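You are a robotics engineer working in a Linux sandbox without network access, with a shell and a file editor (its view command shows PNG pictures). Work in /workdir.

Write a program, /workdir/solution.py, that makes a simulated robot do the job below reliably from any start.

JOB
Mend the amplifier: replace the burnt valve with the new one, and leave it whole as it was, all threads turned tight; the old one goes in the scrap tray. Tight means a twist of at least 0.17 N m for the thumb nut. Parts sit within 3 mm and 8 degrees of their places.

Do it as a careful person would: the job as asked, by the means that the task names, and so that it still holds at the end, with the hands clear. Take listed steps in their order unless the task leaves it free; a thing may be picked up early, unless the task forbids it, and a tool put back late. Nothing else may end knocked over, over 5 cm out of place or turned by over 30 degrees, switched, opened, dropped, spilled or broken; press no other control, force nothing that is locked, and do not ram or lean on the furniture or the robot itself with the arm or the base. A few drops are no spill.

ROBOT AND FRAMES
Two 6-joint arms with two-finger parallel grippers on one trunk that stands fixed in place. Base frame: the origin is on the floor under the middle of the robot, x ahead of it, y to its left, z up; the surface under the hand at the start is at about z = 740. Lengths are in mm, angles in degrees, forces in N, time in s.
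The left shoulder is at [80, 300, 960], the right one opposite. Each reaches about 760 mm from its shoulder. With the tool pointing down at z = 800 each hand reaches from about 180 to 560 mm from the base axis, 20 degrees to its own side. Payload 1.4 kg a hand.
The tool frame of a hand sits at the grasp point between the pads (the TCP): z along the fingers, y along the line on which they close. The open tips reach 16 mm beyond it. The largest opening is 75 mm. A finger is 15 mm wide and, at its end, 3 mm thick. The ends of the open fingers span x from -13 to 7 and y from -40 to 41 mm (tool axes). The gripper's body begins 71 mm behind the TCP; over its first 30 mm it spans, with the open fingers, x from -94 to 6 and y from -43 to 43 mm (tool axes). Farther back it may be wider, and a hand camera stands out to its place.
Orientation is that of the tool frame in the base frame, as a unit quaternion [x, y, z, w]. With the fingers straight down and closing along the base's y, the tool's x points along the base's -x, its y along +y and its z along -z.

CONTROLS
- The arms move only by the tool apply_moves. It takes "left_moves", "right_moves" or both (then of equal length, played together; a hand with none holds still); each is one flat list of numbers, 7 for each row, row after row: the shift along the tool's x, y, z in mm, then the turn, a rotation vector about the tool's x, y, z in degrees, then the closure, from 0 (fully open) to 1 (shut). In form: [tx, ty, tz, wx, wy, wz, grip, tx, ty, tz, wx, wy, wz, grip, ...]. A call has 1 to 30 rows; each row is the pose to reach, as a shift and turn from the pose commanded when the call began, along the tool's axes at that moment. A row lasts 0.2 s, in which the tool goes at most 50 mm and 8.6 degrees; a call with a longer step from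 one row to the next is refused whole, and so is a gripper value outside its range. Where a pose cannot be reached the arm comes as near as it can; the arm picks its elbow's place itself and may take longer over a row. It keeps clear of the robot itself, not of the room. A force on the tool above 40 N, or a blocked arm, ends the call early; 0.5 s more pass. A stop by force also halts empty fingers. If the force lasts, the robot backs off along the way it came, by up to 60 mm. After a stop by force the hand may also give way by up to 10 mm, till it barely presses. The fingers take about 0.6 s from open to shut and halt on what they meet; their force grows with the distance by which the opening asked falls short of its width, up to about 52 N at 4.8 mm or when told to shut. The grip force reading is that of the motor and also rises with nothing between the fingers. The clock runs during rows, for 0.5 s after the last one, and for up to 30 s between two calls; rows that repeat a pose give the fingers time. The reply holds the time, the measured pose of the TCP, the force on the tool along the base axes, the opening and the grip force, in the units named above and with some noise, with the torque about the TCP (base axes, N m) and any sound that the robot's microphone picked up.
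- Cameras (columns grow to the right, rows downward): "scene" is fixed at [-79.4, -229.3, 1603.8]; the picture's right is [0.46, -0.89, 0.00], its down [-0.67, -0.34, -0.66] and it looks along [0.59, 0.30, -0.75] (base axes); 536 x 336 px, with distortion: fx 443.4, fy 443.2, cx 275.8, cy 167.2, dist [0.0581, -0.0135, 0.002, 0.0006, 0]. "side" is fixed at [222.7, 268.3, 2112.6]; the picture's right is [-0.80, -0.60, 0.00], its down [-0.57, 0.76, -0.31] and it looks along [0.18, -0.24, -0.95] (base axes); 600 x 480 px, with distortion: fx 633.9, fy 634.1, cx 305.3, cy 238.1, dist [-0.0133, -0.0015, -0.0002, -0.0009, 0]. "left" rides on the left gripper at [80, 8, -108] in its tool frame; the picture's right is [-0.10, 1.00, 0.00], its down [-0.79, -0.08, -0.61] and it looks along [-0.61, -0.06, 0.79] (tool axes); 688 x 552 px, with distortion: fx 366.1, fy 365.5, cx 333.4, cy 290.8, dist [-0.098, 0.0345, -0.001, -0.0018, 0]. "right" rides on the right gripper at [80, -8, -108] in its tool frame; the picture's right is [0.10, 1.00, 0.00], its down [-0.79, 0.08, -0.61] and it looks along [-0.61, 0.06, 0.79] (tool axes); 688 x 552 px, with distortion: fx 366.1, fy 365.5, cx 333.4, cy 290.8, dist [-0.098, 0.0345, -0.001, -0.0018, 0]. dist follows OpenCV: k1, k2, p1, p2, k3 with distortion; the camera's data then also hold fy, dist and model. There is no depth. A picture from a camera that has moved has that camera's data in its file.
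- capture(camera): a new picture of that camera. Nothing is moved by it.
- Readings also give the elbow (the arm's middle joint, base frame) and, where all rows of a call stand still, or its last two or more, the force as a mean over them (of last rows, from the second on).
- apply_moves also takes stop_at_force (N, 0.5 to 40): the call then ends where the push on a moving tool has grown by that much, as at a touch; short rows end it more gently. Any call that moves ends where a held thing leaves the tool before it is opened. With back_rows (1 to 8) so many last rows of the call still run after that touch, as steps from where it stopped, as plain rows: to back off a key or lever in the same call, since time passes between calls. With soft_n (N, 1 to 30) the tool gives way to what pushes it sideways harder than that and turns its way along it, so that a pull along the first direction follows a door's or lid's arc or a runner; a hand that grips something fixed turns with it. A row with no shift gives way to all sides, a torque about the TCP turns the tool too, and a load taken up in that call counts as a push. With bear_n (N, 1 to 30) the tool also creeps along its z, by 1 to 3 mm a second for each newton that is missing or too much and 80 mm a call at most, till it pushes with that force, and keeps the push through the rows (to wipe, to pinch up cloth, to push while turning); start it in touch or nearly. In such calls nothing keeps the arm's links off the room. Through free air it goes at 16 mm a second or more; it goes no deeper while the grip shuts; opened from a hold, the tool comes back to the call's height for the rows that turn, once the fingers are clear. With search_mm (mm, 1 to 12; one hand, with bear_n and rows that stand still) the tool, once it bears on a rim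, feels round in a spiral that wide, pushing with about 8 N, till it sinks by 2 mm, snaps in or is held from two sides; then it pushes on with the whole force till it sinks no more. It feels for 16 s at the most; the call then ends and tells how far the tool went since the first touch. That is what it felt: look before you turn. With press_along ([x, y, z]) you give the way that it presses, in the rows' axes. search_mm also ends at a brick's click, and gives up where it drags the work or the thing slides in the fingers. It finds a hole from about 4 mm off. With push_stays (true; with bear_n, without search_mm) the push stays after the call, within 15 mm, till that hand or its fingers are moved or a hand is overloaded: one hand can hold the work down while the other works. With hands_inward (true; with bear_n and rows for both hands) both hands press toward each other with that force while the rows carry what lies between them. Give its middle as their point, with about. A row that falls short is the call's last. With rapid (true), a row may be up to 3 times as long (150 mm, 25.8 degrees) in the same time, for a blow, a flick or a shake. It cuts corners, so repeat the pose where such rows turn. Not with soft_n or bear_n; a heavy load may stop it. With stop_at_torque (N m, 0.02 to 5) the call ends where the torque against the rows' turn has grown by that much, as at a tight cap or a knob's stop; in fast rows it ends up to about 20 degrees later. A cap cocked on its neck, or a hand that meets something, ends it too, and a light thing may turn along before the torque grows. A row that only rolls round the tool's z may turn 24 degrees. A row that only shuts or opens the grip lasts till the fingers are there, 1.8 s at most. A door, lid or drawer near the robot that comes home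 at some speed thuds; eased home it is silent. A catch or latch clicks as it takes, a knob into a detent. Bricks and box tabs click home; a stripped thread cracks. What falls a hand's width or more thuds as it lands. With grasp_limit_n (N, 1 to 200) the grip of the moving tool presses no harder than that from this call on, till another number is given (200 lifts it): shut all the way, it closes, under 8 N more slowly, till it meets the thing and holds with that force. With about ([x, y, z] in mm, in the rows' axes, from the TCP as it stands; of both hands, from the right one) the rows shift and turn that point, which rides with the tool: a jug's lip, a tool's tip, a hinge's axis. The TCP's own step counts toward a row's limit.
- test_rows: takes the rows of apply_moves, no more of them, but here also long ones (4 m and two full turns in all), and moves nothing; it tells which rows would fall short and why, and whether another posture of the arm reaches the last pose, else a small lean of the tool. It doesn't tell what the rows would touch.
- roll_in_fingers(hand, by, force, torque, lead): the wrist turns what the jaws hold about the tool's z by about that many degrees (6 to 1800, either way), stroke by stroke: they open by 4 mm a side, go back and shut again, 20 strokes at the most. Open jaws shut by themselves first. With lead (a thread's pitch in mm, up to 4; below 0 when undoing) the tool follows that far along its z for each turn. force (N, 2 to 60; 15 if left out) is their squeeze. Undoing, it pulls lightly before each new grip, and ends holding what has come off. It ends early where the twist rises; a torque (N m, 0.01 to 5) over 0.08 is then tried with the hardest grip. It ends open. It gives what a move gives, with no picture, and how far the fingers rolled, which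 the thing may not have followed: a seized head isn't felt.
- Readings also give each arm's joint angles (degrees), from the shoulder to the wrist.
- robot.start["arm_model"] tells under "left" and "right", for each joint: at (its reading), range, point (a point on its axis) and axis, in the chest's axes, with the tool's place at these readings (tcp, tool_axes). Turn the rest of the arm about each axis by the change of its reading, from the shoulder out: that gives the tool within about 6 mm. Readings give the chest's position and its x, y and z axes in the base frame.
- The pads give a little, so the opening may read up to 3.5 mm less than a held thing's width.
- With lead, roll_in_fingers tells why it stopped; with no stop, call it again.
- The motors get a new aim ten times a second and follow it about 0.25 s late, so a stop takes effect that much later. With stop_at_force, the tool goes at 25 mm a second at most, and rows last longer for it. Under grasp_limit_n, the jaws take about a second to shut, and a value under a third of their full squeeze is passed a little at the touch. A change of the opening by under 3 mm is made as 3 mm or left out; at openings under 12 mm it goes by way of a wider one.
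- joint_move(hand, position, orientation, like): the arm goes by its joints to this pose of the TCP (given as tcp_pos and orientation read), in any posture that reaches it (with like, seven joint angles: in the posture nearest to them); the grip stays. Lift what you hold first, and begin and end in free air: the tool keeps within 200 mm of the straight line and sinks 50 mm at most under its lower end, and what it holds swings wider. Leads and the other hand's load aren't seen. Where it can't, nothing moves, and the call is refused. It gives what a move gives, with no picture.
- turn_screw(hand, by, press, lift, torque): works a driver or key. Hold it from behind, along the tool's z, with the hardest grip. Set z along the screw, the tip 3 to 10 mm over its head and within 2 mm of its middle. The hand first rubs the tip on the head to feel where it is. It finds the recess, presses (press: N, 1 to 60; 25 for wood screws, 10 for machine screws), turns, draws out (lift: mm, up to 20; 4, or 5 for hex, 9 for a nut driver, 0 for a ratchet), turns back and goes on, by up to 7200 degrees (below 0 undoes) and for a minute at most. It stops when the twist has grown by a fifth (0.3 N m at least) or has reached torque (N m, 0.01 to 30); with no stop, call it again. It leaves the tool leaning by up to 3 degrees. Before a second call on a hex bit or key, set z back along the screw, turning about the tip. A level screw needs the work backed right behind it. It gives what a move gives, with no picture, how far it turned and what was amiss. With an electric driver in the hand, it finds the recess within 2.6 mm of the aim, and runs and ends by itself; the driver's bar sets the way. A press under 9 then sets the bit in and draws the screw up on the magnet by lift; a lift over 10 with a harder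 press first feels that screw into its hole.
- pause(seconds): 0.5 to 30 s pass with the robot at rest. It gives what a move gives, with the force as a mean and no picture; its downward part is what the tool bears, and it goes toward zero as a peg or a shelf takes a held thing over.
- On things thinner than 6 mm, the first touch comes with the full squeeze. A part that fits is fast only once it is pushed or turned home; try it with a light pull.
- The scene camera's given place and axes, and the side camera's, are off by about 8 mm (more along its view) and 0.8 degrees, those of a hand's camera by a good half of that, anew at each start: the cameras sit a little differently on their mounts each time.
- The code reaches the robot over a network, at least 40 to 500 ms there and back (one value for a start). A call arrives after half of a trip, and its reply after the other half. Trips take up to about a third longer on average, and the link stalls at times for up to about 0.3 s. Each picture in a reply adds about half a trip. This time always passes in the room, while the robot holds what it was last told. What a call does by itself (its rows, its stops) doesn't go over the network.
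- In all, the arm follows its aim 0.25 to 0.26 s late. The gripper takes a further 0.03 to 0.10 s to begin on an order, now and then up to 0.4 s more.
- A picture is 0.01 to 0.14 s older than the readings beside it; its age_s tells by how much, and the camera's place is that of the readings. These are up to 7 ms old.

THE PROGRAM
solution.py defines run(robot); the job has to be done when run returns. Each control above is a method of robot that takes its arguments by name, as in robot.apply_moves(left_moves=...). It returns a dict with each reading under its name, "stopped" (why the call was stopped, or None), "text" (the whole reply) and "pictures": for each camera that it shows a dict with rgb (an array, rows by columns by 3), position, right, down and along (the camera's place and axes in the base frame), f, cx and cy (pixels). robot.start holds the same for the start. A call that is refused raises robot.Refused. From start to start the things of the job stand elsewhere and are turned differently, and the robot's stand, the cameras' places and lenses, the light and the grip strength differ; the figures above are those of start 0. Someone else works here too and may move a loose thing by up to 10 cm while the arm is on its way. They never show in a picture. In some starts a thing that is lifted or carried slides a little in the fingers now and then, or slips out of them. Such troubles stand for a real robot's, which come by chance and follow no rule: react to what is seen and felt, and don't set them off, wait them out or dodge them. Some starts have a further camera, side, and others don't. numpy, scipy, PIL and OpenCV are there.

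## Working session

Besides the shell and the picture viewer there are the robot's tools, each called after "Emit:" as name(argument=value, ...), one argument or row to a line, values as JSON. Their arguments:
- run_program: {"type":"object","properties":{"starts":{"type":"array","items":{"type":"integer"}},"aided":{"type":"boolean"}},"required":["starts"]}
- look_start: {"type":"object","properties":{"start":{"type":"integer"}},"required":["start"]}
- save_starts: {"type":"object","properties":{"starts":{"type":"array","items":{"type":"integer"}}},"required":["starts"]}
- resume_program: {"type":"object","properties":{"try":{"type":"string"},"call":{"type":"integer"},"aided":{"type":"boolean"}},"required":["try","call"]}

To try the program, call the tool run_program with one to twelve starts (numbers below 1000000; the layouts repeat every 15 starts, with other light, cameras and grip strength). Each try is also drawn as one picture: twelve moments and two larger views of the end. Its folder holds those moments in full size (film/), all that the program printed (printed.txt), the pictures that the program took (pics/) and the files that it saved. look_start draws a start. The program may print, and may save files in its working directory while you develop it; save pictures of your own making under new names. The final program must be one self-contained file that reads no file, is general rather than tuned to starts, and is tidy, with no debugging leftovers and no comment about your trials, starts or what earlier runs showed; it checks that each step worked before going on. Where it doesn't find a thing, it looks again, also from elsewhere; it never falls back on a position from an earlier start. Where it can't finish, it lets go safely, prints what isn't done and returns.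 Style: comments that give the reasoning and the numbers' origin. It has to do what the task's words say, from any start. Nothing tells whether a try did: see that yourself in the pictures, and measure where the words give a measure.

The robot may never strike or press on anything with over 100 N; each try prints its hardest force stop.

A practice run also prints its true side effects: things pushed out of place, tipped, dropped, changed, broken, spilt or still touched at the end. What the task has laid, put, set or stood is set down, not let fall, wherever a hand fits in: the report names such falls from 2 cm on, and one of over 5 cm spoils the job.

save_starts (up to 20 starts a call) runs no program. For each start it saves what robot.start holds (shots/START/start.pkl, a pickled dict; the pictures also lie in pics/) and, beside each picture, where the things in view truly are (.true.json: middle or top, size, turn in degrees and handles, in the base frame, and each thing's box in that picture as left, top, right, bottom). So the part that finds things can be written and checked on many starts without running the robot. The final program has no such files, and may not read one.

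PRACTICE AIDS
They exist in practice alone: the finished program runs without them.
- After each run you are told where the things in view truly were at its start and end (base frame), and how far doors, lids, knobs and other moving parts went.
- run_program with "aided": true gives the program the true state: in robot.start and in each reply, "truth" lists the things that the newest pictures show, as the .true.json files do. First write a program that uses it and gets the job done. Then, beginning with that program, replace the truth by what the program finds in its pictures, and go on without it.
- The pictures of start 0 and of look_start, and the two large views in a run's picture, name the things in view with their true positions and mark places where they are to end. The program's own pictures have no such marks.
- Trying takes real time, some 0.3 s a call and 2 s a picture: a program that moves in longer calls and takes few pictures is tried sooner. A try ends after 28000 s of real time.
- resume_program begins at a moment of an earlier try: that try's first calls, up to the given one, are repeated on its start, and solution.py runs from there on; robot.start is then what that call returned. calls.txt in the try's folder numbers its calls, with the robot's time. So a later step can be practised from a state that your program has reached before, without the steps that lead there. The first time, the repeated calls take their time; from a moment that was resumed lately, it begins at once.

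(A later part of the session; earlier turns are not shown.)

```bash
cd /workdir && cat src/10_geometry.py src/30_arm.py
```

```text
"""Replace the amplifier's burnt valve.  Lengths in mm, angles in degrees, forces in N."""
import itertools
from contextlib import suppress
from functools import partial

import cv2
import numpy as np
from numpy.linalg import inv, norm
from scipy.spatial.transform import Rotation

TABLE = 740.0
UP = np.array([0.0, 0.0, 1.0])


class Trouble(Exception):
    """A step did not work out; missing is a thing that wasn't where it should be."""

    def __init__(self, what, missing=None):
        super().__init__(what)
        self.missing = missing


class NoView(Trouble):
    """The camera can't be brought to see a place."""


# ---------------------------------------------------------------- frames

def rot(x=0.0, y=0.0, z=0.0):
    """Rotation matrix of a rotation vector."""
    return cv2.Rodrigues(np.radians([float(x), float(y), float(z)]))[0]


def rotvec(R):
    return Rotation.from_matrix(R[..., :3, :3]).as_rotvec(degrees=True)


def frame(p=(0, 0, 0), R=None):
    T = np.eye(4)
    T[:3, 3] = p
    if R is not None:
        T[:3, :3] = R
    return T


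def placed(x, y, yaw, z=0.0):
    return frame((x, y, z), rot(z=yaw))


def apply(T, points):
    return np.asarray(points, float) @ T[:3, :3].T + T[:3, 3]


def unit(v):
    return v / np.maximum(norm(v, axis=-1, keepdims=True), 1e-9)


def wrap(angle):
    return (angle + 180) % 360 - 180


def bearing(v):
    return float(np.degrees(np.arctan2(v[1], v[0])))


def heading(angle):
    return np.array([np.cos(np.radians(angle)), np.sin(np.radians(angle)), 0.0])


def between(a, b):
    """Angle between two directions."""
    return float(np.degrees(np.arccos(np.clip(unit(a) @ unit(b), -1, 1))))


def motion(x, pivot=np.zeros(3)):
    """Rigid motion: a turn by x[3:] about the pivot, then a shift by x[:3]."""
    R = rot(*x[3:])
    return frame(pivot - R @ pivot + x[:3], R)


def motion_of(M, pivot):
    return np.r_[apply(M, pivot) - pivot, rotvec(M)]


def raised(T, dz):
    return frame(dz * UP) @ T


def blend(T0, T1, count):
    """Poses on the straight way from T0 to T1, without T0."""
    turn = rotvec(T1 @ inv(T0))
    return [frame(T0[:3, 3] + s * (T1[:3, 3] - T0[:3, 3]), rot(*(s * turn)) @ T0[:3, :3])
            for s in np.arange(1, count + 1) / count]


def attitude(yaw, pitch, lean=0.0):
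    """Tool axes.  With all three zero the fingers point down and the camera is behind them (-x);
    pitch swings the fingers forward about their closing line, lean swings them sideways."""
    return rot(z=yaw) @ rot(x=lean) @ rot(y=-pitch) @ np.diag([-1.0, 1.0, -1.0])


def tool_at(place, R, point=(0, 0, 0)):
    """The tool's pose that brings the given point of it to a place."""
    return frame(place - R @ point, R)


# ---------------------------------------------------------------- kinematics
# The chain of robot.start["arm_model"] with the upper arm upright and the forearm level, both arms
# counted the same way round: base yaw, shoulder, elbow, wrist pitch, wrist yaw, roll.

SIDE = {"left": 1, "right": -1}
LINKS = np.array([[0, 0, 0], [20, 0, 0], [0, 0, 264], [245, 0, 60], [74, 0, 0], [0, 0, 0]], float)
AXES = (2, 1, 1, 1, 2, 0)
FLANGE = frame((166.3, 0, -44), rot(y=90))
LOW = np.array([-148, -88, -88, -88, -88, -118.0])
HIGH = np.array([148, 118, 85, 88, 88, 118.0])


def shoulder(hand):
    return np.array([60.0, 300.0 * SIDE[hand], 960.0])


def chain(hand, q):
    """Frames of the six joints and the tool, for one or many sets of joint angles."""
    q = np.radians(q)
    T = np.broadcast_to(frame(shoulder(hand)), q.shape[:-1] + (4, 4))
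    frames = []
    for j, axis in enumerate(AXES):
        step = np.array(np.broadcast_to(frame(LINKS[j]), T.shape))
        a, b = (axis + 1) % 3, (axis + 2) % 3
        step[..., a, a] = step[..., b, b] = np.cos(q[..., j])
        step[..., b, a] = np.sin(q[..., j])
        step[..., a, b] = -step[..., b, a]
        T = T @ step
        frames.append(T)
    return np.stack(frames + [T @ FLANGE], -3)


def forward(hand, q):
    return chain(hand, q)[..., 6, :, :]


def inverse(hand, T):
    """Elbow-up joint angles of one or many tool poses; NaN beyond the arm's length."""
    F = np.asarray(T) @ inv(FLANGE)
    wrist = F[..., :3, 3] - shoulder(hand)
    yaw = np.arctan2(wrist[..., 1], wrist[..., 0])
    out = np.stack([np.cos(yaw), np.sin(yaw), 0 * yaw], -1)
    across = np.stack([-np.sin(yaw), np.cos(yaw), 0 * yaw], -1)
    along = F[..., :3, 0]
    swing = np.arcsin(np.clip((along * across).sum(-1), -1, 1))
    dip = (np.arctan2(-along[..., 2], (along * out).sum(-1)) + np.pi / 2) % (2 * np.pi) - np.pi / 2
    r = (wrist * out).sum(-1) - LINKS[1, 0] - LINKS[4, 0] * np.cos(dip)
    h = wrist[..., 2] + LINKS[4, 0] * np.sin(dip)
    a, b, d = norm(LINKS[2]), norm(LINKS[3]), np.hypot(r, h)
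    with np.errstate(invalid="ignore"):
        upper = np.pi / 2 - np.arctan2(h, r) - np.arccos((a * a + d * d - b * b) / (2 * a * d))
        elbow = np.arcsin((a * a + b * b - d * d) / (2 * a * b)) + np.arctan2(LINKS[3, 2], LINKS[3, 0])
    normal = out * np.sin(dip)[..., None] + UP * np.cos(dip)[..., None]
    roll = np.arctan2((F[..., :3, 1] * normal).sum(-1), (F[..., :3, 2] * normal).sum(-1))
    return np.degrees(np.stack([yaw, upper, elbow, dip - upper - elbow, swing, roll], -1))


def slack(q):
    """Degrees left to the nearest joint limit.  The elbow is straight at -76 degrees; from -62 on
    small corrections of the tool would need large ones of the joints, so that counts as a limit."""
    left = np.minimum(np.minimum(q - LOW, HIGH - q).min(-1), q[..., 2] + 62)
    return np.nan_to_num(left, nan=-99.0)


def strain(q):
    """0 to 1 as the arm stretches out.  The hand truly lies up to 15 mm beyond where it is read, so
    from an elbow of -42 degrees on the arm may be at its end unawares, and then falls short."""
    return np.clip(np.nan_to_num(-42 - q[..., 2]) / 15, 0, 1)


def tool_slopes(hand, q, point=(0, 0, 0)):
    """Columns: shift of a point of the tool and the tool's turn, for one degree of each joint."""
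    F = chain(hand, q)
    axes = F[np.arange(6), :3, AXES]
    return np.c_[np.radians(np.cross(axes, apply(F[6], point) - F[:6, :3, 3])), axes].T

# ---------------------------------------------------------------- the arm

# Spheres round the moving parts; sizes are those of the task's text and of the hand's pictures.
# The shut finger on the +y side is a wedge: at each z of the tool, its far edge (x) and half its thickness.
FINGER_ROWS = [(14.5, -6, 1.5), (8, -10.5, 2.1), (0, -16, 2.7), (-10, -23, 3.5), (-20, -30, 5), (-32, -42, 6.7),
               (-46, -64, 8.7), (-60, -97, 11)]
FINGER_SPHERES = [((x, r, z), r) for z, far, r in FINGER_ROWS for x in np.linspace(6 - r, far + r, 4)]
# The hand and the arm: (frame of the chain, centre, radius).
ARM_SPHERES = ([(6, (x, y, -80), 17) for x in (-78, -56, -32, -8) for y in (-30, 0, 30)]
               + [(6, (-44, 0, z), 32) for z in (-105, -135, -166)]
               + [(6, (85, 0, -115), 21), (6, (50, 0, -113), 12), (6, (15, 0, -110), 12)]
               + [(3, (74, 0, 55), 42), (3, (0, 0, 0), 45), (3, (30, 0, 45), 38), (2, (0, 0, 0), 55)]
               + [(2, (x, 0, 60), 38) for x in (60, 120, 185)])
# What the hand's camera sees of a finger and of the rail behind it, as corners in the tool frame.
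FINGER_CORNERS = [(6, 0, 16), (6, 2.5, 16), (-5, 0, 16), (-5, 2.5, 16), (-50, 0, -40), (-90, 0, -61),
                  (-90, 24, -61), (4, 24, -61), (4, 0, -61), (4, 18, -38), (4, 0, -75), (4, 24, -75)]
FINGER_TIP = np.array([6.0, 1.8, 16.0])
FULL_OPENING = 75.0


def box_distance(points, pose, box):
    """Signed distance of points from a box."""
    p, spans = apply(inv(pose), points), np.reshape(box, (3, 2))
    d = np.maximum(spans[:, 0] - p, p - spans[:, 1])
    return norm(np.maximum(d, 0), axis=-1) + np.minimum(d.max(-1), 0)


def distance(points, obstacles):
    """Distance of points from the nearest of the obstacles (pose, box); what is beyond 120 mm doesn't matter."""
    least = np.full(points.shape[:-1], 120.0)
    for pose, box in obstacles:
        spans = np.reshape(box, (3, 2))
        offset = points - apply(pose, spans.mean(1))
        near = np.einsum("...i,...i->...", offset, offset) < (np.maximum(least, 0) + norm(np.diff(spans)) / 2) ** 2
        least[near] = np.minimum(least[near], box_distance(points[near], pose, box))
    return least


class Arm:
    """One arm.  Its readings are off by offsets of the joints, of its foot and of the hand, which
    are learnt from pictures; all poses that go in and out of this class are true ones."""

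    # Deviations of these offsets (six joints; shift and turn of the foot; of the hand) before any
    # picture: the task names 2 to 6 degrees for the hand, nearly all from the wrist.  The foot's yaw
    # and level place can't be told from the work's place, so they stay zero.
    UNKNOWN = np.array([0.01, 1, 1, 3, 3, 3, 0.01, 0.01, 6, 0.3, 0.8, 0.01, 8, 8, 8, 0.5, 0.5, 0.5])
    # Play of the gears: a joint trails its motor by this much.
    BACKLASH = np.array([0.17, 0.06, 0.03, 0.06, 0.05, 0.06])
    # N m for a radian between aim and joint; they agree with the sag under the cage's weight.
    STIFFNESS = np.array([80, 80, 80, 10, 10, 10.0])
    # Stick and slip make a joint's smallest moves this uncertain.
    JERK = np.array([0.1, 0.2, 0.25, 0.1, 0.08, 0.06])

    def __init__(self, robot, hand):
        self.robot, self.hand = robot, hand
        self.errors = np.zeros(18)
        self.trail = np.zeros(6)
        self.heard = ""    # the sounds since this was last emptied
        self.read(robot.start)
        self.aim = self.sent = self.q.copy()         # sent: the aim with the effort
        self.sure = False                            # whether that is just what the robot has
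        self.effort = np.zeros(3), np.zeros(3)       # force that the tool is to exert, and where in it
        self.closure = 0.0
        self.load = []    # spheres (centre, radius) of what is held, in the tool frame
        self.given_mount = inv(self.reading) @ View(robot.start["pictures"][hand]).pose
        self.mount = self.given_mount.copy()    # the camera as seen from the real fingers
        # Friction stops each joint this far short of its aim, going down and going up.
        self.dead = np.array([[0.5, 1.2, 0.85, 0.9, 0.75, 0.75]] * 2)

    # -- readings and the error model

    def read(self, reply):
        side, key = SIDE[self.hand], self.hand + "_"
        j = reply[key + "joint angles"]
        joints = np.array([-side * j[0], j[1], j[3] - 90, j[4], side * (j[5] - 90), -side * j[6]])
        self.reading = frame(reply[key + "tcp_pos"], Rotation.from_quat(reply[key + "orientation"]).as_matrix())
        # The joints are rounded to 0.1 degree, which is up to a millimetre at the tool; its place is
        # read to 0.1 mm.  Least squares gets the best of both.
        model = forward(self.hand, joints)
        weight = 0.03 / np.array([0.1, 0.1, 0.1, 0.05, 0.05, 0.05])
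        A = tool_slopes(self.hand, joints) * weight[:, None]
        q = joints + np.linalg.solve(A.T @ A + np.eye(6), A.T @ (weight * motion_of(self.reading @ inv(model), model[:3, 3])))
        if hasattr(self, "q"):
            self.trail = np.clip(self.trail - (q - self.q), -self.BACKLASH, self.BACKLASH)
        self.q, self.reply = q, reply
        self.opening = reply[key + "opening"]
        self.twist = reply[key + "wrist_torque"][2]    # about the vertical, N m
        self.heard += str(reply.get("heard") or "")

    @staticmethod
    def sag(q):
        """What the arm's weight adds to the joints, as measured against pictures: the shoulder and the
        wrist bend with their load, and the wrist's play falls to the loaded side."""
        r = np.radians(q)
        dip, sag = r[..., 1:4].sum(-1), np.zeros_like(r)
        pitch, yaw = np.cos(dip), -np.sin(r[..., 4]) * np.sin(dip)
        sag[..., 1] = 0.25 * np.sin(r[..., 1])
        sag[..., 3] = 0.36 * pitch + 0.08 * np.tanh(25 * pitch)
        sag[..., 4] = 0.1 * yaw + 0.1 * np.tanh(8 * yaw)
        return sag

    def foot(self, errors):
        return motion(errors[6:12], shoulder(self.hand))

    def camera_pose(self, q, errors):
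        return (self.foot(errors) @ forward(self.hand, q + errors[:6] + self.sag(q))
                @ motion(errors[12:]) @ self.given_mount)

    def hand_offset(self):
        return motion(self.errors[12:]) @ self.given_mount @ inv(self.mount)

    def pose_at(self, q):
        return self.camera_pose(q, self.errors) @ inv(self.mount)

    @property
    def joints(self):
        return self.q + self.trail

    @property
    def pose(self):
        return self.pose_at(self.joints)

    def joints_for(self, poses):
        q = inverse(self.hand, inv(self.foot(self.errors)) @ np.asarray(poses) @ inv(self.hand_offset())) - self.errors[:6]
        return q - self.sag(q)

    def look(self):
        """A picture from the hand, placed by the error model, with the hand itself masked."""
        reply = self.robot.capture(camera=self.hand)
        self.heard += str(reply.get("heard") or "")
        view = View(reply["pictures"][self.hand])
        view.pose = self.camera_pose(self.joints, self.errors)
        pose = self.pose
        for side in (1, -1):
            corners = (np.array(FINGER_CORNERS) + (0, self.opening / 2 + self.closure * 1.5, 0)) * (1, side, 1)
            cv2.fillConvexPoly(view.hidden, cv2.convexHull(np.int32(view.project(apply(pose, corners)))), 1)
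        rail = view.project(apply(pose, [(-70, -45, -64), (-70, 45, -64), (0, -45, -62), (0, 45, -62)]))
        view.hidden[int(rail[2:, 1].min()) - 8:] = 1
        margin = 7 if (self.mount != self.given_mount).any() else 45
        view.hidden = cv2.dilate(view.hidden, np.ones((margin, margin), np.uint8))
        return view

    # -- clearance

    def spheres(self, q, opening=None, load=None):
        """Centres (poses x spheres x 3) and radii of the fingers, the arm and the load."""
        half = (self.opening if opening is None else opening) / 2
        parts = [(6, (x, side * (y + half), z), r) for (x, y, z), r in FINGER_SPHERES for side in (1, -1)]
        parts += ARM_SPHERES + [(6, c, r) for c, r in (self.load if load is None else load)]
        frames = self.foot(self.errors) @ chain(self.hand, np.atleast_2d(q) + self.errors[:6])
        frames[:, 6] = frames[:, 6] @ self.hand_offset()
        index, centres, radii = (np.array(part) for part in zip(*parts))
        spread = np.zeros((len(index), 7, 4))
        spread[np.arange(len(index)), index] = np.c_[centres, np.ones(len(index))]
        return spread.reshape(-1, 28) @ frames[:, :, :3].swapaxes(2, 3).reshape(-1, 28, 3), radii

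    def gaps(self, q, obstacles, opening=None, load=None):
        """Gap of each sphere to the obstacles (pose, box) and the table, for each set of joint angles."""
        q = np.atleast_2d(q)
        reached = slack(q) > 1
        centres, radii = self.spheres(q[reached], opening, load)
        gaps = np.full((len(q), len(radii)), -99.0)
        gaps[reached] = np.minimum(distance(centres, obstacles), centres[..., 2] - TABLE) - radii
        return gaps

    def clearance(self, q, obstacles, opening=None):
        return self.gaps(q, obstacles, opening).min(1)

    def merit(self, poses, obstacles, opening):
        """How good poses are to work in: 1 with room to spare; 0 or less with the finger tips 1.5 mm
        from an obstacle, the rest of the fingers 3 mm, the arm 7 mm, or a joint 3 degrees from its limit."""
        q = self.joints_for(poses).reshape(-1, 6)
        gaps = np.split(self.gaps(q, obstacles, opening, []), [len(FINGER_SPHERES), 2 * len(FINGER_SPHERES)], 1)
        spare = [(gaps[0].min(1) - 1.5) / 2.5, (gaps[1].min(1) - 3) / 4, (gaps[2].min(1) - 7) / 7, (slack(q) - 3) / 5]
        return (1 - np.exp(-np.maximum(spare, -3)).sum(0) - 0.3 * strain(q)).reshape(np.shape(poses)[:-2])

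    def route(self, goal, obstacles, gap):
        """Joint waypoints to the goal: straight if that is clear, else by the shortest of many detours."""
        start = np.clip(self.q, LOW + 1.5, HIGH - 1.5)
        ends = self.clearance(np.array([start, goal]), obstacles)

        def clear(a, b, first, last):
            # Near its ends a way need not be clearer than these ends are.
            count = int(np.abs(b - a).max() / 2.5) + 2
            s = np.linspace(0, 1, count)
            need = np.minimum.reduce([gap + 0 * s, first - 2 + 1.2 * s * count, last - 2 + 1.2 * (1 - s) * count])
            return (self.clearance(a + s[:, None] * (b - a), obstacles) >= need).all()

        if clear(start, goal, *ends):
            return [goal]
        rng = np.random.default_rng(0)
        weight = np.array([1.5, 1.5, 1.2, 0.7, 0.6, 0.4])
        vias = (start + rng.random((1500, 1)) * (goal - start)
                + rng.normal(size=(1500, 6)) / weight * rng.uniform(4, 30, (1500, 1)))
        vias = vias[self.clearance(vias, obstacles) > gap + 5]
        vias = vias[np.argsort(norm((vias - start) * weight, axis=1) + norm((vias - goal) * weight, axis=1))]
        outward, inward = [], []
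        for via in vias[:150].tolist() + vias[150::4].tolist():
            via = np.array(via)
            out, back = clear(start, via, ends[0], 99), clear(via, goal, 99, ends[1])
            if out and back:
                return [via, goal]
            outward += [via] * int(out)
            inward += [via] * int(back)
        for a in outward[:25]:
            for b in inward[:25]:
                if clear(a, b, 99, 99):
                    return [a, b, goal]
        raise Trouble("no clear way for the arm")

    # -- moving

    def with_effort(self, aim):
        """The joints are springs: set off from the aim by this much, they exert the effort."""
        force, point = self.effort
        torques = np.degrees(tool_slopes(self.hand, aim, point)[:3]).T @ force / 1000
        return np.clip(aim + np.degrees(torques / self.STIFFNESS), LOW + 0.6, HIGH - 0.6)

    def send(self, aims, **options):
        """Play joint aims, one a row.  Steps that are too long for a row are split."""
        if not self.sure:
            self.renew_aim()
        path = [self.sent]
        for aim in map(self.with_effort, aims):
            for count in itertools.count(1):
                part = np.linspace(path[-1], aim, count + 1)
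                steps = inv(forward(self.hand, part[:-1])) @ forward(self.hand, part[1:])
                if norm(steps[:, :3, 3], axis=1).max() < 40 and norm(rotvec(steps), axis=1).max() < 8.3:
                    break
            path += list(part[1:])
        for first in range(1, len(path), 30):
            part = np.array(path[first:first + 30])
            steps = inv(forward(self.hand, self.sent)) @ forward(self.hand, part)
            rows = np.c_[steps[:, :3, 3], rotvec(steps), np.full(len(steps), self.closure)]
            try:
                self.read(self.robot.apply_moves(**{self.hand + "_moves": rows.ravel().tolist()}, **options))
            except self.robot.Refused as refusal:
                raise Trouble("a move was refused: %s" % refusal)
            self.sent = part[-1]
            if self.reply["stopped"] or "out of reach" in self.reply["text"]:
                self.aim, self.sent, self.sure = self.q, self.q, False
                raise Trouble("the arm stopped: %s" % (self.reply["stopped"] or "out of reach"))
            if self.load and self.opening < 4:
                raise Trouble("the fingers are empty")
        self.aim = aims[-1]

    def renew_aim(self):
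        """Rows count from the last aim, which is only roughly known at the start and after a stop, so
        set it anew.  That is refused while the hand touches something; till then the rough one will do."""
        q, here = self.q, forward(self.hand, self.q)
        with suppress(self.robot.Refused):
            self.read(self.robot.joint_move(hand=self.hand, position=here[:3, 3].tolist(),
                                            orientation=Rotation.from_matrix(here[:3, :3]).as_quat().tolist(),
                                            like=self.reply[self.hand + "_joint angles"]))
            self.sent, self.sure = q, not self.reply["stopped"]

    @property
    def middle(self):
        """The aim, counted from the joints, that just bears the arm's weight."""
        return (self.dead[1] - self.dead[0]) / 2

    def lead(self, way):
        """How far the aim has to run ahead of joints that move the given way (-1 to 1 each)."""
        return way * np.where(way > 0, self.dead[1], self.dead[0])

    def run_joints(self, path, learn=True, **options):
        """Follow joint angles, with the aim ahead by the friction."""
        path = np.asarray(path)
        if not (slack(path) > -1).all():
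            raise Trouble("a pose is out of reach")
        steps = np.diff(np.vstack([self.joints, path]), axis=0)
        way, trail, aims = np.zeros(6), self.trail, []
        for q, step in zip(path, steps):
            way = np.clip(way + step / 0.12, -1, 1)
            trail = np.clip(trail - step, -self.BACKLASH, self.BACKLASH)
            aims.append(q - trail + self.lead(way))
        before = self.q
        self.send(aims + aims[-1:] * 2, **options)
        if learn:
            for j in np.flatnonzero((np.abs(way) == 1) & (way * (self.q - before) > 0.5)):
                short = np.clip(way[j] * (self.aim[j] - self.q[j]), 0, 2.2)
                self.dead[int(way[j] > 0), j] += 0.25 * (short - self.dead[int(way[j] > 0), j])

    def travel(self, goal, obstacles, gap=15):
        """Go to a pose through free air."""
        goal = self.joints_for(goal)
        if slack(goal) < 0:
            raise Trouble("a pose is out of reach")
        for q in self.route(goal, obstacles, gap):
            # The last bit is taken slowly, so that the joints don't coast past it.
            near = q - (q - self.joints) * min(0.5, 1.5 / max(np.abs(q - self.joints).max(), 1e-6))
            self.run_joints([near, q])

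    def follow(self, poses, **options):
        self.run_joints(self.joints_for(poses), **options)

    def line(self, goal, step=8.0, **options):
        """Go straight to a pose, step mm a row."""
        far = max(norm(goal[:3, 3] - self.pose[:3, 3]) / step, norm(rotvec(goal @ inv(self.pose))) / (0.6 * step))
        self.follow(blend(self.pose, goal, int(far) + 1), **options)

    def approach(self, goal, point=(0, 0, 0), **tolerances):
        """Go straight to a pose near other things.  On a long way the joints may run some
        millimetres past their aim, so the last 6 mm are a move of their own."""
        way = goal[:3, 3] - self.pose[:3, 3]
        if norm(way) > 9:
            self.line(frame(-6 * unit(way)) @ goal)
        self.line(goal, step=2)
        return self.settle(goal, point, **tolerances)

    def settle(self, goal, point=(0, 0, 0), level=0.4, height=1.6, turn=1.0, tries=8):
        """Nudge the tool onto a pose, till the given point of it is within the tolerances."""
        weight = 1 / np.array([level, level, height, turn, turn, turn])
        boost = np.zeros((2, 6))
        for attempt in range(tries + 1):
            miss = weight * motion_of(goal @ inv(self.pose), apply(self.pose, point))
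            if attempt == tries or max(norm(miss[:2]), abs(miss[2]), norm(miss[3:])) < 1:
                break
            # Each joint that moves adds its own jerk, so take the set that is likely to end nearest.
            J = tool_slopes(self.hand, self.q, point) * weight[:, None]
            plans = []
            for bits in range(1, 64):
                A = J * (bits >> np.arange(6) & 1)
                step = np.linalg.solve(A.T @ A + np.diag(0.1 * (A * A).sum(0) + 1e-6), A.T @ miss)
                plans.append((norm(miss - A @ step) ** 2 + norm(A * self.JERK) ** 2, step))
            step = min(plans, key=lambda plan: plan[0])[1]
            way, before = np.sign(step.round(4)), self.q
            step = step + np.abs(way) * (self.trail + way * self.BACKLASH)
            # A steady aim makes a joint stick and then jump.  A push of two rows moves it by about
            # 0.6 of what the push has beyond the friction, and can be as small as needed.
            side = (way > 0).astype(int), np.arange(6)
            push = np.where(way, step / 0.6 + self.lead(way) + way * boost[side], self.middle)
            self.send([before + push] * 2 + [before + step + self.middle] * 2)
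            boost[side] += 0.8 * np.clip(way * (before + step - self.q), -0.3, 0.3)
        LOG("  settle", attempt, miss / weight)
        return attempt < tries

    def relax(self):
        """Take the aim back to where the joints are, so that they push on nothing."""
        self.send([self.q + self.middle])

    def open_to(self, opening):
        self.closure = float(np.clip(1 - opening / FULL_OPENING, 0, 1))
        self.send([self.aim])

    def grip(self, force):
        """Shut with a limited force; returns the opening."""
        self.closure = 1.0
        self.send([self.q + self.middle] * 2, grasp_limit_n=force)
        return self.opening
```

```bash
cd /workdir && cat src/40_parts.py && sed -n 1,330p src/50_job.py
```

```text
# ---------------------------------------------------------------- the parts
# The amplifier's frame: origin on the floor under the middle socket, x to the right as one faces the
# knobs, y to the back.  All sizes were measured in hand-camera pictures.

DECK = 796.0
CHASSIS = [("red", (-130, 130, -38, 102, 748, 794)), ("cream", (-122.5, 122.5, -38.5, -38, 751.5, 791)),
           ("dark", (-111, -33.3, 58, 86, DECK, 857.5)), ("dark", (40.3, 104, 58, 86, DECK, 845.5)),
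           ("steel", (4, 72, 14.8, DECK, 846)),
           (None, (-102, -42, 46, 98, DECK, 850)), (None, (48, 96, 46, 98, DECK, 840)),
           (None, (0, 20, -53, -38, 765, 785)), (None, (48, 68, -53, -38, 765, 785))]
# Under the cage: two posts that end in studs, three sockets with a dot in front, two sound valves.
STUD_X = 101.0
STUD_TOP = 905.0
STUD_LEAD, THREAD = 8.5, 6.5    # a nut slides this far down a stud, and is then screwed down this far
SOCKET = 799.0
INSIDE = ([("steel", (x, 0, r, z0, z1)) for x in (-STUD_X, STUD_X) for r, z0, z1 in ((4.5, DECK, 888), (3, 888, STUD_TOP))]
          + [("white", (x, 0, 18, DECK, SOCKET)) for x in (-60, 0, 60)]
          + [("white", (x, -22, 1.8, DECK, DECK + 0.1)) for x in (-60, 0, 60)]
          + [(None, (-60, 0, 15.5, SOCKET, 857)), (None, (60, 0, 17, SOCKET, 867))])

# The cage's frame is the amplifier's when it is in place.
CAGE_TOP = 890.0
HANDLE = np.array([0, 0, 918.0])
CAGE = [("dark", (-113, 113, -31, 31, DECK, CAGE_TOP)), (None, (-45, 45, -5.5, 5.5, CAGE_TOP, 924))]
SLOTS = [("slot", (s * x - 1.8, s * x + 1.8, -19, 19, CAGE_TOP, CAGE_TOP + 0.1))
         for s in (-1, 1) for x in (4, 12, 20, 28, 52, 60, 68, 76, 84)]

# A nut's frame is at the foot of its hub.
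NUT = [("brass", (0, 0, 11.85, 5.5, 13.7)), ("brass", (0, 0, 6.5, 0, 5.5)),
       ("bore", (0, 0, 3.25, 13.7, 13.8)), ("bore", (0, 0, 3.25, -0.1, 0))]
NUT_HEAD = np.array([0, 0, 10.5])

CLOSED = CHASSIS + CAGE + [("brass", (x, 0, 11.85, CAGE_TOP + 5.5, CAGE_TOP + 13.7)) for x in (-STUD_X, STUD_X)]

# A valve's frame is at the bottom of its base, z toward the dome, the white line on the -y side.
SPIGOT, PINS = 14.0, 11.0
VALVE_MIDDLE = np.array([0, 0, 32.0])
VALVE_FOOT = [("black", (0, 0, 15.5, 0, 17)), ("black", (0, 0, 3.9, -SPIGOT, 0))]
NEW_VALVE = VALVE_FOOT + [("glass", (0, 0, 14.2, 17, 68)), (None, (0, 0, 12, 68, 77))]
BURNT_VALVE = VALVE_FOOT + [("bore", (0, 0, 14.2, 17, 64)), ("milk", (0, 0, 14.2, 64, 67)),
                            ("milk", (0, 0, 13, 67, 70.5)), ("milk", (0, 0, 10.5, 70.5, 74)), ("milk", (0, 0, 6, 74, 77))]

# The block with a hole in which a valve can stand, and the scrap tray.
STAND_TOP = 760.0
STAND = [("ply", (-28, 28, -28, 28, TABLE, STAND_TOP)), ("hole", (0, 0, 10.5, STAND_TOP, STAND_TOP + 0.1))]
TRAY_SIZE = np.array([85.0, 130.0])
TRAY_FLOOR, TRAY_RIM = 744.0, 766.0
TRAY = ([(None, (x, x + 3, -65, 65, TABLE, TRAY_RIM)) for x in (-42.5, 39.5)]
        + [(None, (-42.5, 42.5, y, y + 3, TABLE, TRAY_RIM)) for y in (-65, 62)]
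        + [(None, (-42.5, 42.5, -65, 65, TABLE + 1, TRAY_FLOOR))])

# Of each thing: its solids; the point about which it is fitted; the spacing of its edge points; the
# least share of them that a true match finds; and, if it is carried, the spheres that stand for it,
# its weight, its width in the fingers, the opening with which they come to it and the axis of the
# round part that they grip.
VALVE = dict(middle=VALVE_MIDDLE, step=1.5, least=0.13, weight=0.4, width=28.5, opening=36, axle=(VALVE_MIDDLE, UP),
             spheres=[((0, 0, -5), 10)] + [((0, 0, z), 15.5) for z in (9, 27, 45, 63)])
MODELS = {
    "chassis": dict(solids=CHASSIS + INSIDE, middle=(0, 0, 830), step=2.5, least=0.15),
    "cage": dict(solids=CAGE + SLOTS, middle=(0, 0, 880), step=3.0, least=0.25, weight=2.85, width=9.5, opening=32,
                 axle=(HANDLE, (1, 0, 0)),
                 spheres=[((x, y, z), 14) for x in np.linspace(-103, 103, 8) for y in (-20, 20) for z in (808, 843, 880)]),
    "nut": dict(solids=NUT, middle=NUT_HEAD, step=1.5, least=0.19, weight=0.3, width=23, opening=36,
                axle=(NUT_HEAD, UP), spheres=[((0, 0, 9), 12)]),
    "new valve": dict(solids=NEW_VALVE, **VALVE),
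    "burnt valve": dict(solids=BURNT_VALVE, **VALVE),
    "stand": dict(solids=STAND, middle=(0, 0, STAND_TOP), step=2.0, least=0.15),
    "tray": dict(solids=TRAY, middle=(0, 0, TRAY_RIM), step=3.0),
}


class Thing(Body):
    """A body that the arm has to keep clear of."""

    def __init__(self, name, pose=None):
        self.name = name
        self.__dict__.update(MODELS[name])
        super().__init__(self.solids, pose, self.step)

    def boxes(self):
        sizes = [s if len(s) == 6 else (s[0] - s[2], s[0] + s[2], s[1] - s[2], s[1] + s[2], s[3], s[4])
                 for _, s in self.solids]
        return [(self.pose, s) for s in sizes if s[5] - s[4] > 3]

    def load(self, grasp):
        """Its spheres in the tool frame; grasp is its pose there."""
        return [(apply(grasp, centre), radius) for centre, radius in self.spheres]

    def balls(self):
        """The centres and the radii of its spheres."""
        return [np.array(part) for part in zip(*self.spheres)]

    def inner_points(self):
        centres, radii = self.balls()
        return np.vstack([centres + 0.4 * radii[:, None] * way for way in np.r_[np.eye(3), -np.eye(3)]])

    def is_level(self, pose):
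        """Is it tilted so as it rests on something flat?"""
        return abs(between(pose[:3, 2], UP) - 90 * ("valve" in self.name)) < 5

    def attitudes(self):
        """How it may lie after a fall.  The cage can only roll about its length."""
        if self.name == "cage":
            yaw = bearing(self.pose[:2, 0])
            return ([rot(z=yaw + turn) for turn in range(-90, 90, 5)]
                    + [rot(z=yaw + turn) @ rot(x=roll) for turn in range(-30, 31, 10) for roll in range(15, 360, 15)])
        step = 22.5 if self.name == "nut" else 15
        return [rot(z=yaw) @ rot(y=tilt) for tilt in np.arange(0, 181, step) for yaw in np.linspace(
            0, 360, 1 + int(360 / step * np.sin(np.radians(tilt))) * (1 + (tilt == 90)), endpoint=False)]

    def room(self, poses, obstacles):
        """Its gap to the obstacles in each of the poses."""
        centres, radii = self.balls()
        points = centres @ poses[..., :3, :3].swapaxes(-1, -2) + poses[..., None, :3, 3]
        return (distance(points, obstacles) - radii).min(-1)


def lying(x, y, yaw):
    """A valve on the table, its dome toward yaw.  The base is wider than the glass, so the dome is lower."""
    return frame((x, y, TABLE + 15.3), rot(z=yaw) @ rot(y=91.4)) @ frame(-VALVE_MIDDLE)


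def not_wood(light, red, yellow):
    return red + yellow < -0.5


# Places on the table (in the amplifier's frame) to look at, the likeliest first; and the table's
# extent, up to the leaflet that stands behind the amplifier.
TABLE_SPOTS = [(-200, -80), (-230, 80), (-40, -130), (-300, -150), (-130, -220), (110, -170), (-330, 30), (-190, 160),
               (200, -40), (0, 150)]
TABLE_TOP = (-396, 420, -303, 200)

# How a thing is sought on the table: its pose at a place, its footprint and height, the turns that
# differ, and its colour (by brightness, red over green, green over blue, each less that of the wood).
SOUGHT = {
    "new valve": (lying, (-32, 36, -14, 14), 15, range(0, 360, 6), not_wood),
    "burnt valve": (lying, (-32, 36, -14, 14), 15, range(0, 360, 6), lambda light, red, yellow: (red + yellow < -0.4) | (light < -0.4)),
    "cage": (lambda *place: placed(*place, TABLE - DECK), (-113, 113, -31, 31), 70, range(0, 180, 4), not_wood),
    "stand": (placed, (-28, 28, -28, 28), 15, range(0, 90, 8), lambda light, red, yellow: (red < -0.1) & (yellow - red > 0.08) & (light > 0)),
}

# ---------------------------------------------------------------- finding things

def search(view, spots, model, footprint, share, turns, cell, spread, others=()):
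    """The best fit (x, y, yaw, quality) of model(x, y, yaw) on the table, or None.  It is tried in all
    turns wherever spots of its colour cover the given share of its footprint."""
    low = np.array([50.0, -850.0])
    grid = np.histogram2d(*spots[:, :2].T, bins=[np.arange(low[0], 950, cell), np.arange(low[1], 850, cell)])[0]
    grid = (grid > 0).astype(np.float32)
    half = int(1.3 * np.abs(footprint).max() / cell) + 1
    tried = []
    for yaw in turns:
        corners = apply(placed(0, 0, yaw), [(footprint[i], footprint[j], 0) for i, j in ((0, 2), (1, 2), (1, 3), (0, 3))])
        kernel = np.zeros((2 * half + 1, 2 * half + 1), np.float32)
        cv2.fillConvexPoly(kernel, np.int32(corners[:, 1::-1] / cell + half + 0.5), 1)
        cover = cv2.filter2D(grid, -1, kernel / kernel.sum(), borderType=cv2.BORDER_CONSTANT)
        cells = np.argwhere(cover > share)
        # Places that lie near each other share one outline.
        for block in np.unique(cells // 28, axis=0):
            places = low + cell * (cells[(cells // 28 == block).all(1)] + 0.5)
            middle = places.mean(0)
            outline = Outline(view, model(*middle, yaw), border=100)
            if len(outline.points) > 12:
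                pixels = view.project(outline.points + np.c_[places - middle, 0 * places[:, 0]][:, None])
                blur = 2 if cell * view.K[0, 0] < 4 * norm(outline.points[0] - view.eye) else 4
                score = view.edge_score(pixels, outline.gradients(), blur) / np.sqrt(len(outline.points))
                tried.append((score.max(), *places[score.argmax()], yaw))
    fits = []
    for _, x, y, yaw in sorted(tried, reverse=True)[:8]:
        bodies = model(x, y, yaw)
        pivot = Outline(view, bodies, border=100).points.mean(0)
        found = fit(view, bodies, spread, pivot, others)
        if found:
            pose = found.motion @ placed(x, y, yaw)
            # With little of the outline in view, a good match means little.
            quality = found.support / max(found.seen.sum(), 0.6 * len(Outline(view, bodies, border=300).points), 12)
            fits.append((quality, *apply(pose, pivot[2] * UP)[:2], bearing(pose[:2, 0]), found))
    if not fits:
        return None
    quality, x, y, yaw, found = max(fits, key=lambda f: f[0])
    SHOW("search", view, found)
    return x, y, yaw, quality


def find_amplifier(view, solids):
    """Its chassis is the only large dark red thing.  The camera may be off by 8 mm and 0.8 degrees."""
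    f = view.features
    red = (f[..., 1] - 0.9 * f[..., 2] > 0.35) & (view.hidden == 0)
    red = cv2.morphologyEx(red.astype(np.uint8), cv2.MORPH_OPEN, np.ones((2, 2), np.uint8))
    if not red.any():
        return None
    found = search(view, view.at_height(np.argwhere(red)[:, ::-1], DECK - 10),
                   lambda *place: [Body(solids, placed(*place), 7.0)], (-135, 135, -43, 107), 0.08,
                   range(0, 360, 6), 7.0, [8, 8, 8, 0.8, 0.8, 3])
    return found if found and found[3] > 0.22 else None


def yellow(view):
    return (view.features[..., 2] - view.features[..., 1] > 0.5) & (view.hidden == 0)


def find_tray(view):
    """It is yellow.  Its footprint lies inside its silhouette both at the height of its rim and at that
    of its foot; if that comes out too small, a part of it is hidden."""
    mask = cv2.morphologyEx(yellow(view).astype(np.uint8), cv2.MORPH_OPEN, np.ones((3, 3), np.uint8))
    for contour in cv2.findContours(mask, cv2.RETR_EXTERNAL, cv2.CHAIN_APPROX_SIMPLE)[0]:
        if cv2.contourArea(contour) > 1500:
            rim, foot = (np.float32(view.at_height(cv2.convexHull(contour), z)[:, :2]) for z in (TRAY_RIM, TABLE + 3))
            area, footprint = cv2.intersectConvexConvex(rim, foot)
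            if area > 0:
                (x, y), sides, yaw = cv2.minAreaRect(footprint)
                LOG("  tray", x, y, np.array(sides), yaw, area)
                if np.abs(np.sort(sides) - TRAY_SIZE).max() < 7 and area > 0.85 * TRAY_SIZE.prod():
                    return placed(x, y, yaw + 90 * (sides[0] > sides[1]))
    return None


def finger_tips(arm, view, pictures):
    """The camera's place relative to the open fingers, or None.  In the mean of many pictures the
    background blurs to an even tone, and the two dark tips stand out."""
    grey = np.mean(pictures, (0, 3), dtype=np.float32)
    tips = [(FINGER_TIP + (0, FULL_OPENING / 2, 0)) * (1, side, 1) for side in (-1, 1)]
    pixels = []
    for u, v in view.project(apply(view.pose @ inv(arm.given_mount), tips)).astype(int):
        patch = cv2.resize(grey[v - 45:v + 55, u - 50:u + 50], None, fx=4, fy=4, interpolation=cv2.INTER_CUBIC)
        level = (np.percentile(patch[-40:], 10) + np.median(patch[:80])) / 2
        for _ in range(3):
            count, labels = cv2.connectedComponents((patch < level).astype(np.uint8))
            if count < 2:
                return None
            rows, columns = np.nonzero(labels == 1 + np.bincount(labels[-1], minlength=count)[1:].argmax())
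            top = rows.min()
            middle = columns[rows < top + 12].mean()
            if not (24 < top < 370 and 12 < middle < 388):
                return None
            c = int(middle)
            level = (np.median(patch[top - 20:top - 8, c - 12:c + 12]) + np.median(patch[top + 14:top + 28, c - 4:c + 4])) / 2
        pixels.append((u - 50 + (middle + 0.5) / 4 - 0.5, v - 45 + top / 4 - 0.5))
    rays = view.rays(pixels) @ view.pose[:3, :3] @ arm.given_mount[:3, :3].T
    a, b = rays * np.linalg.lstsq(np.c_[-rays[0], rays[1]], tips[1] - tips[0], rcond=None)[0][:, None]
    mount = frame((tips[0] + tips[1] - a - b) / 2, arm.given_mount[:3, :3])
    LOG("tips", np.array(pixels).ravel(), b - a, mount[:3, 3] - arm.given_mount[:3, 3], mount[:3, 3] - (motion(arm.errors[12:]) @ arm.given_mount)[:3, 3])
    if norm(b - a - tips[1] + tips[0]) < 1.6 and norm(mount[:3, 3] - arm.given_mount[:3, 3]) < 30:
        return mount
    return None


def sides_shown(pose, eyes):
    """Which degrees round a valve's base, counted from the model's line, face each eye well enough."""
    x, y, z = apply(inv(pose), np.atleast_2d(eyes)).T
    aside = np.abs(wrap(np.degrees(np.arctan2(x, -y))[:, None] - np.arange(360)))
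    return (aside < 58) & (z < 2.5 * np.hypot(x, y))[:, None]


def white_line(view, pose):
    """The turn about its axis that brings the model's line onto that of a valve (or None), and
    the degrees at which it would have shown."""
    angles = np.radians(np.arange(360.0))
    normals = np.c_[np.sin(angles), -np.cos(angles), 0 * angles]
    pixels = view.project(apply(pose, 15.8 * normals[:, None] + np.arange(4, 14.0)[:, None] * UP))
    shown = sides_shown(pose, view.eye)[0] & view.shows(pixels).all(1)
    grey = np.median(view.sample(view.smooth, pixels).mean(2), 1)
    # The line is 2 mm or 8 degrees wide with black on both sides; the sheen of lamps is much wider.
    sides = np.maximum(np.roll(grey, 10), np.roll(grey, -10))
    ridge = np.log((grey + 10) / (sides + 10)) * (np.roll(shown, 8) | np.roll(shown, -8))
    peak = int(ridge.argmax())
    LOG("  line", peak, ridge[peak], shown.sum(), shown[peak])
    if ridge[peak] < (0.35 if shown[peak] else 0.6):
        return None, shown
    around = np.arange(peak - 9, peak + 10)
    weights = np.maximum(grey[around % 360] - (grey[peak] + sides[peak]) / 2, 0)
    return float(wrap(weights @ around / weights.sum())), shown


def backed(poses, by=45.0):
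    """Tool poses drawn back from a grip, half along the fingers and half up."""
    poses = np.array(poses)
    poses[..., :3, 3] += by * unit(UP - poses[..., :3, 2])
    return poses


def aslant(thing, eyes):
    """For view_of: from half above."""
    return 90 - np.abs(np.degrees(np.arcsin(unit(eyes - thing.pose[:3, 3])[:, 2])) - 45)


def turned(pose, step):
    """A pose in all turns about its own z."""
    return np.asarray(pose)[..., None, :, :] @ np.array([placed(0, 0, yaw) for yaw in np.arange(0, 360, step)])


class Job:
    def __init__(self, robot):
        self.robot = robot
        self.arms = {hand: Arm(robot, hand) for hand in SIDE}
        self.arm = None
        self.amp, self.room = None, None      # the amplifier's pose: now, and as it was first found
        self.things = []                      # those whose place is known
        self.chassis, self.cage, self.stand, self.tray = map(Thing, ("chassis", "cage", "stand", "tray"))
        self.old, self.new, *self.nuts = map(Thing, ("burnt valve", "new valve", "nut", "nut"))
        self.held, self.grasp = None, None    # the thing in the hand and its pose in the tool frame
        self.lost = None                      # a thing that is being sought
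        self.seen_pose = None                 # its pose as the last picture showed it
        self.unseen = np.ones(360, bool)      # degrees round the new valve where its line may yet be
        self.scrapped = self.fitted = False   # how far the job has got
        self.closed, self.tight = True, list(self.nuts)
        self.trouble = None                   # what went wrong last, till it has been dealt with
        self.rng = np.random.default_rng(0)
        # Points of the table round the amplifier (in its frame), and which of them were seen bare.
        self.ground = np.mgrid[slice(*TABLE_TOP[:2], 6), slice(*TABLE_TOP[2:], 6), TABLE:TABLE + 1].reshape(3, -1).T
        self.bare = np.zeros(len(self.ground), bool)

    # -- the room

    def obstacles(self, *but):
        """Boxes: the other arm, the robot's stand and mast, the leaflet, the wall and the things."""
        idle = next(arm for arm in self.arms.values() if arm is not self.arm)
        centres, radii = idle.spheres(idle.q)
        low, high = (centres[0] - radii[:, None]).min(0), (centres[0] + radii[:, None]).max(0)
        boxes = [(np.eye(4), np.c_[low, high].ravel()), (np.eye(4), (-150, 140, -450, 450, 0, 900)),
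                 (np.eye(4), (-120, 40, -60, 60, 0, 1800)),
                 (self.room, (-400, 700, 200, 600, TABLE, 1020)), (self.room, (-900, -400, -900, 600, 0, 2000))]
        if not self.things:
            boxes.append((self.amp, (-130, 130, -53, 102, TABLE, 915)))
        elif self.lost:
            # It may be anywhere, but no higher than it was; the cage, on the valves, up to 995.
            top = np.clip(apply(self.lost.pose, HANDLE)[2] + 6, 930, 995) if self.lost is self.cage else 905
            boxes += [(self.amp, (-150, 150, -100, 102, TABLE, top)),
                      (self.room, (-900, 900, -900, 900, 0, TABLE + (128 if self.lost is self.cage else 95)))]
        return boxes + [box for thing in self.things if thing not in (self.held, *but) for box in thing.boxes()]

    def travel(self, goal):
        """Go through free air, above whatever small things lie about."""
        self.arm.travel(goal, self.obstacles() + [(self.room, (-900, 900, -900, 900, 0, TABLE + 20))])

    def over_table(self, points):
        x, y, _ = np.moveaxis(apply(inv(self.room), points), -1, 0)
        return (TABLE_TOP[0] < x) & (x < TABLE_TOP[1]) & (TABLE_TOP[2] < y) & (y < TABLE_TOP[3])

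    def on_table(self, thing):
        """Is it known to rest level on the table?"""
        centres, radii = thing.balls()
        return thing in self.things and thing.is_level(thing.pose) and (apply(thing.pose, centres)[:, 2] - radii).min() < TABLE + 4

    @property
    def socket(self):
        return raised(self.amp, SOCKET)

    @property
    def hole(self):
        """That of the block in which a valve can stand."""
        return raised(self.stand.pose, STAND_TOP)

    def stud(self, side):
        return self.amp @ frame((side * STUD_X, 0, CAGE_TOP))

    def outward(self, place):
        return bearing(place[:2] - shoulder(self.arm.hand)[:2])

    # -- looking

    def look(self):
        if self.held:
            self.held.pose = self.arm.pose @ self.grasp
        return self.arm.look()

    def in_sight(self, eye, points, *but):
        others = [thing for thing in self.things if thing not in but]
        return cast(others, eye, unit(points - eye))[0] > norm(points - eye, axis=1) - 3

    def view_of(self, target, thing=None, reach=(170, 260), worth=None):
        """A picture of a place, if possible from within reach, and from as nearly above as the arm
        allows or from where a function of the camera's place is greatest (it must be above 0)."""
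        arm, poses = self.arm, []
        tries = self.rng.uniform((-115, -40, -35, reach[0]), (115, 45, 35, reach[1] + 120), (2500, 4))
        for yaw, pitch, lean, far in tries:
            R = attitude(self.outward(target) + yaw, pitch, lean) @ arm.mount[:3, :3]
            poses.append(frame(target - far * unit(R @ (0, -0.42, 1)), R))    # above the finger tips
        eyes, poses = np.array(poses)[:, :3, 3], poses @ inv(arm.mount)
        q = arm.joints_for(poses)
        score = worth(eyes) if worth else np.degrees(np.arcsin(unit(eyes - target)[:, 2]))
        good = np.flatnonzero((slack(q) > 4) & (arm.clearance(q, self.obstacles()) > 20)
                              & (poses[:, 2, 3] > TABLE + 70) & (score > 0))
        if not len(good):
            raise NoView("no place to look from")
        cost = 0.1 * np.abs(q - arm.q).max(1) + 0.4 * np.maximum(tries[:, 3] - reach[1], 0) + 100 * strain(q) - score
        good = good[np.argsort(cost[good])]
        round_it = target + 25 * np.array([heading(a) for a in (0, 90, 180, 270)])
        self.travel(poses[next((i for i in good if self.in_sight(eyes[i], round_it, thing).all()), good[0])])
        return self.look()

    def view_aslant(self, thing):
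        return self.view_of(apply(thing.pose, thing.middle), thing, worth=partial(aslant, thing))

    def match(self, view, things, spread, pivot, axes=np.eye(3)):
        """The fit of the things to a picture, or None.  spread: how far they may be off, along and about the axes."""
        others = [thing for thing in self.things if thing not in things]
        found = fit(view, things, np.kron(np.eye(2), axes) * spread, pivot, others, aloft=self.held in things)
        LOG("  match", things[0].name, found and (round(found.quality, 2), round(found.support), motion_of(found.motion, np.array(pivot)), round(found.shift, 1)))
        SHOW("match", view, found)
        return found if found and found.quality >= things[0].least and found.support >= 10 else None

    def refit(self, view, thing, shift, turn):
        """Correct the pose of a thing that rests on something, if the picture shows it there."""
        if found := self.match(view, [thing], [shift, shift, 0.8, 0.2, 0.2, turn], apply(thing.pose, thing.middle)):
            thing.pose = found.motion @ thing.pose
        return bool(found)

    def confirm(self, thing, shift, turn):
        """The same from where the hand is, and else from elsewhere."""
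        if not (self.refit(self.look(), thing, shift, turn) or self.refit(self.view_aslant(thing), thing, shift + 1, turn)):
            raise Trouble("the %s is not where it should be" % thing.name, thing)

    def open_table(self, view, *but):
        """Which ground points a picture shows, and their colour features less those of the wood."""
        points = apply(self.room, self.ground)
        pixels = view.project(points)
        seen = view.shows(pixels) & (unit(points - view.eye) @ view.pose[:3, 2] > 0.6) & (norm(points - view.eye, axis=1) < 520)
        seen[seen] = self.in_sight(view.eye, points[seen], *but)
        if seen.sum() < 100:
            raise NoView("the table is hidden")
        colours = view.sample(view.features, pixels[seen])
        warmth = colours[:, 1] + colours[:, 2]
        return seen, colours - np.median(colours[warmth >= np.percentile(warmth, 40)], 0)

    def note_bare(self, view):
        seen, tint = self.open_table(view)
        # Shade and sheen change the wood's brightness and fade it, but keep its hue.
        self.bare[seen] = (np.abs(tint[:, 1] - tint[:, 2]) < 0.3) & (np.abs(tint[:, 1] + tint[:, 2]) < 0.62)

    def spot(self, view, thing):
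        """Seek a thing all over the table in a picture; returns its pose or None."""
        if thing.name == "tray":
            return find_tray(view)
        seen, tint = self.open_table(view, thing)
        pose, footprint, height, turns, coloured = SOUGHT[thing.name]
        spots = apply(self.room, self.ground[seen][coloured(*tint.T)])
        # What is seen in front of the table lies nearer to the camera.
        spots += (view.eye - spots) * height / (view.eye[2] - TABLE)
        found = search(view, spots, lambda *place: [Body(thing.solids, pose(*place), 4.0)], footprint, 0.2, turns, 5.0,
                       [4, 4, 1, 0.2, 0.2, 4], [other for other in self.things if other is not thing])
        LOG("  spot", thing.name, found and (apply(inv(self.amp), (*found[:2], 0))[:2], round(wrap(found[2] - bearing(self.amp[:2, 0]))), round(found[3], 2)))
        return pose(*found[:3]) if found and found[3] > max(thing.least, 0.22) else None

    def sweep_table(self):
        """Pictures of the table round the amplifier."""
        for x, y in TABLE_SPOTS:
            with suppress(NoView):
                view = self.view_of(apply(self.room, (x, y, TABLE + 15)), reach=(240, 330))
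                self.note_bare(view)
                yield view

    def forget(self, thing):
        self.things = [other for other in self.things if other is not thing]
        self.lost = None if thing is self.lost else self.lost

    def lose(self, thing):
        self.forget(thing)
        self.lost = thing
        self.unseen |= thing is self.new

    def find(self, *missing):
        """Seek things all over the table."""
        for view in self.sweep_table():
            for thing in missing:
                if thing not in self.things and (pose := self.spot(view, thing)) is not None:
                    thing.pose = pose
                    self.things.append(thing)
            if all(thing in self.things for thing in missing):
                return
```

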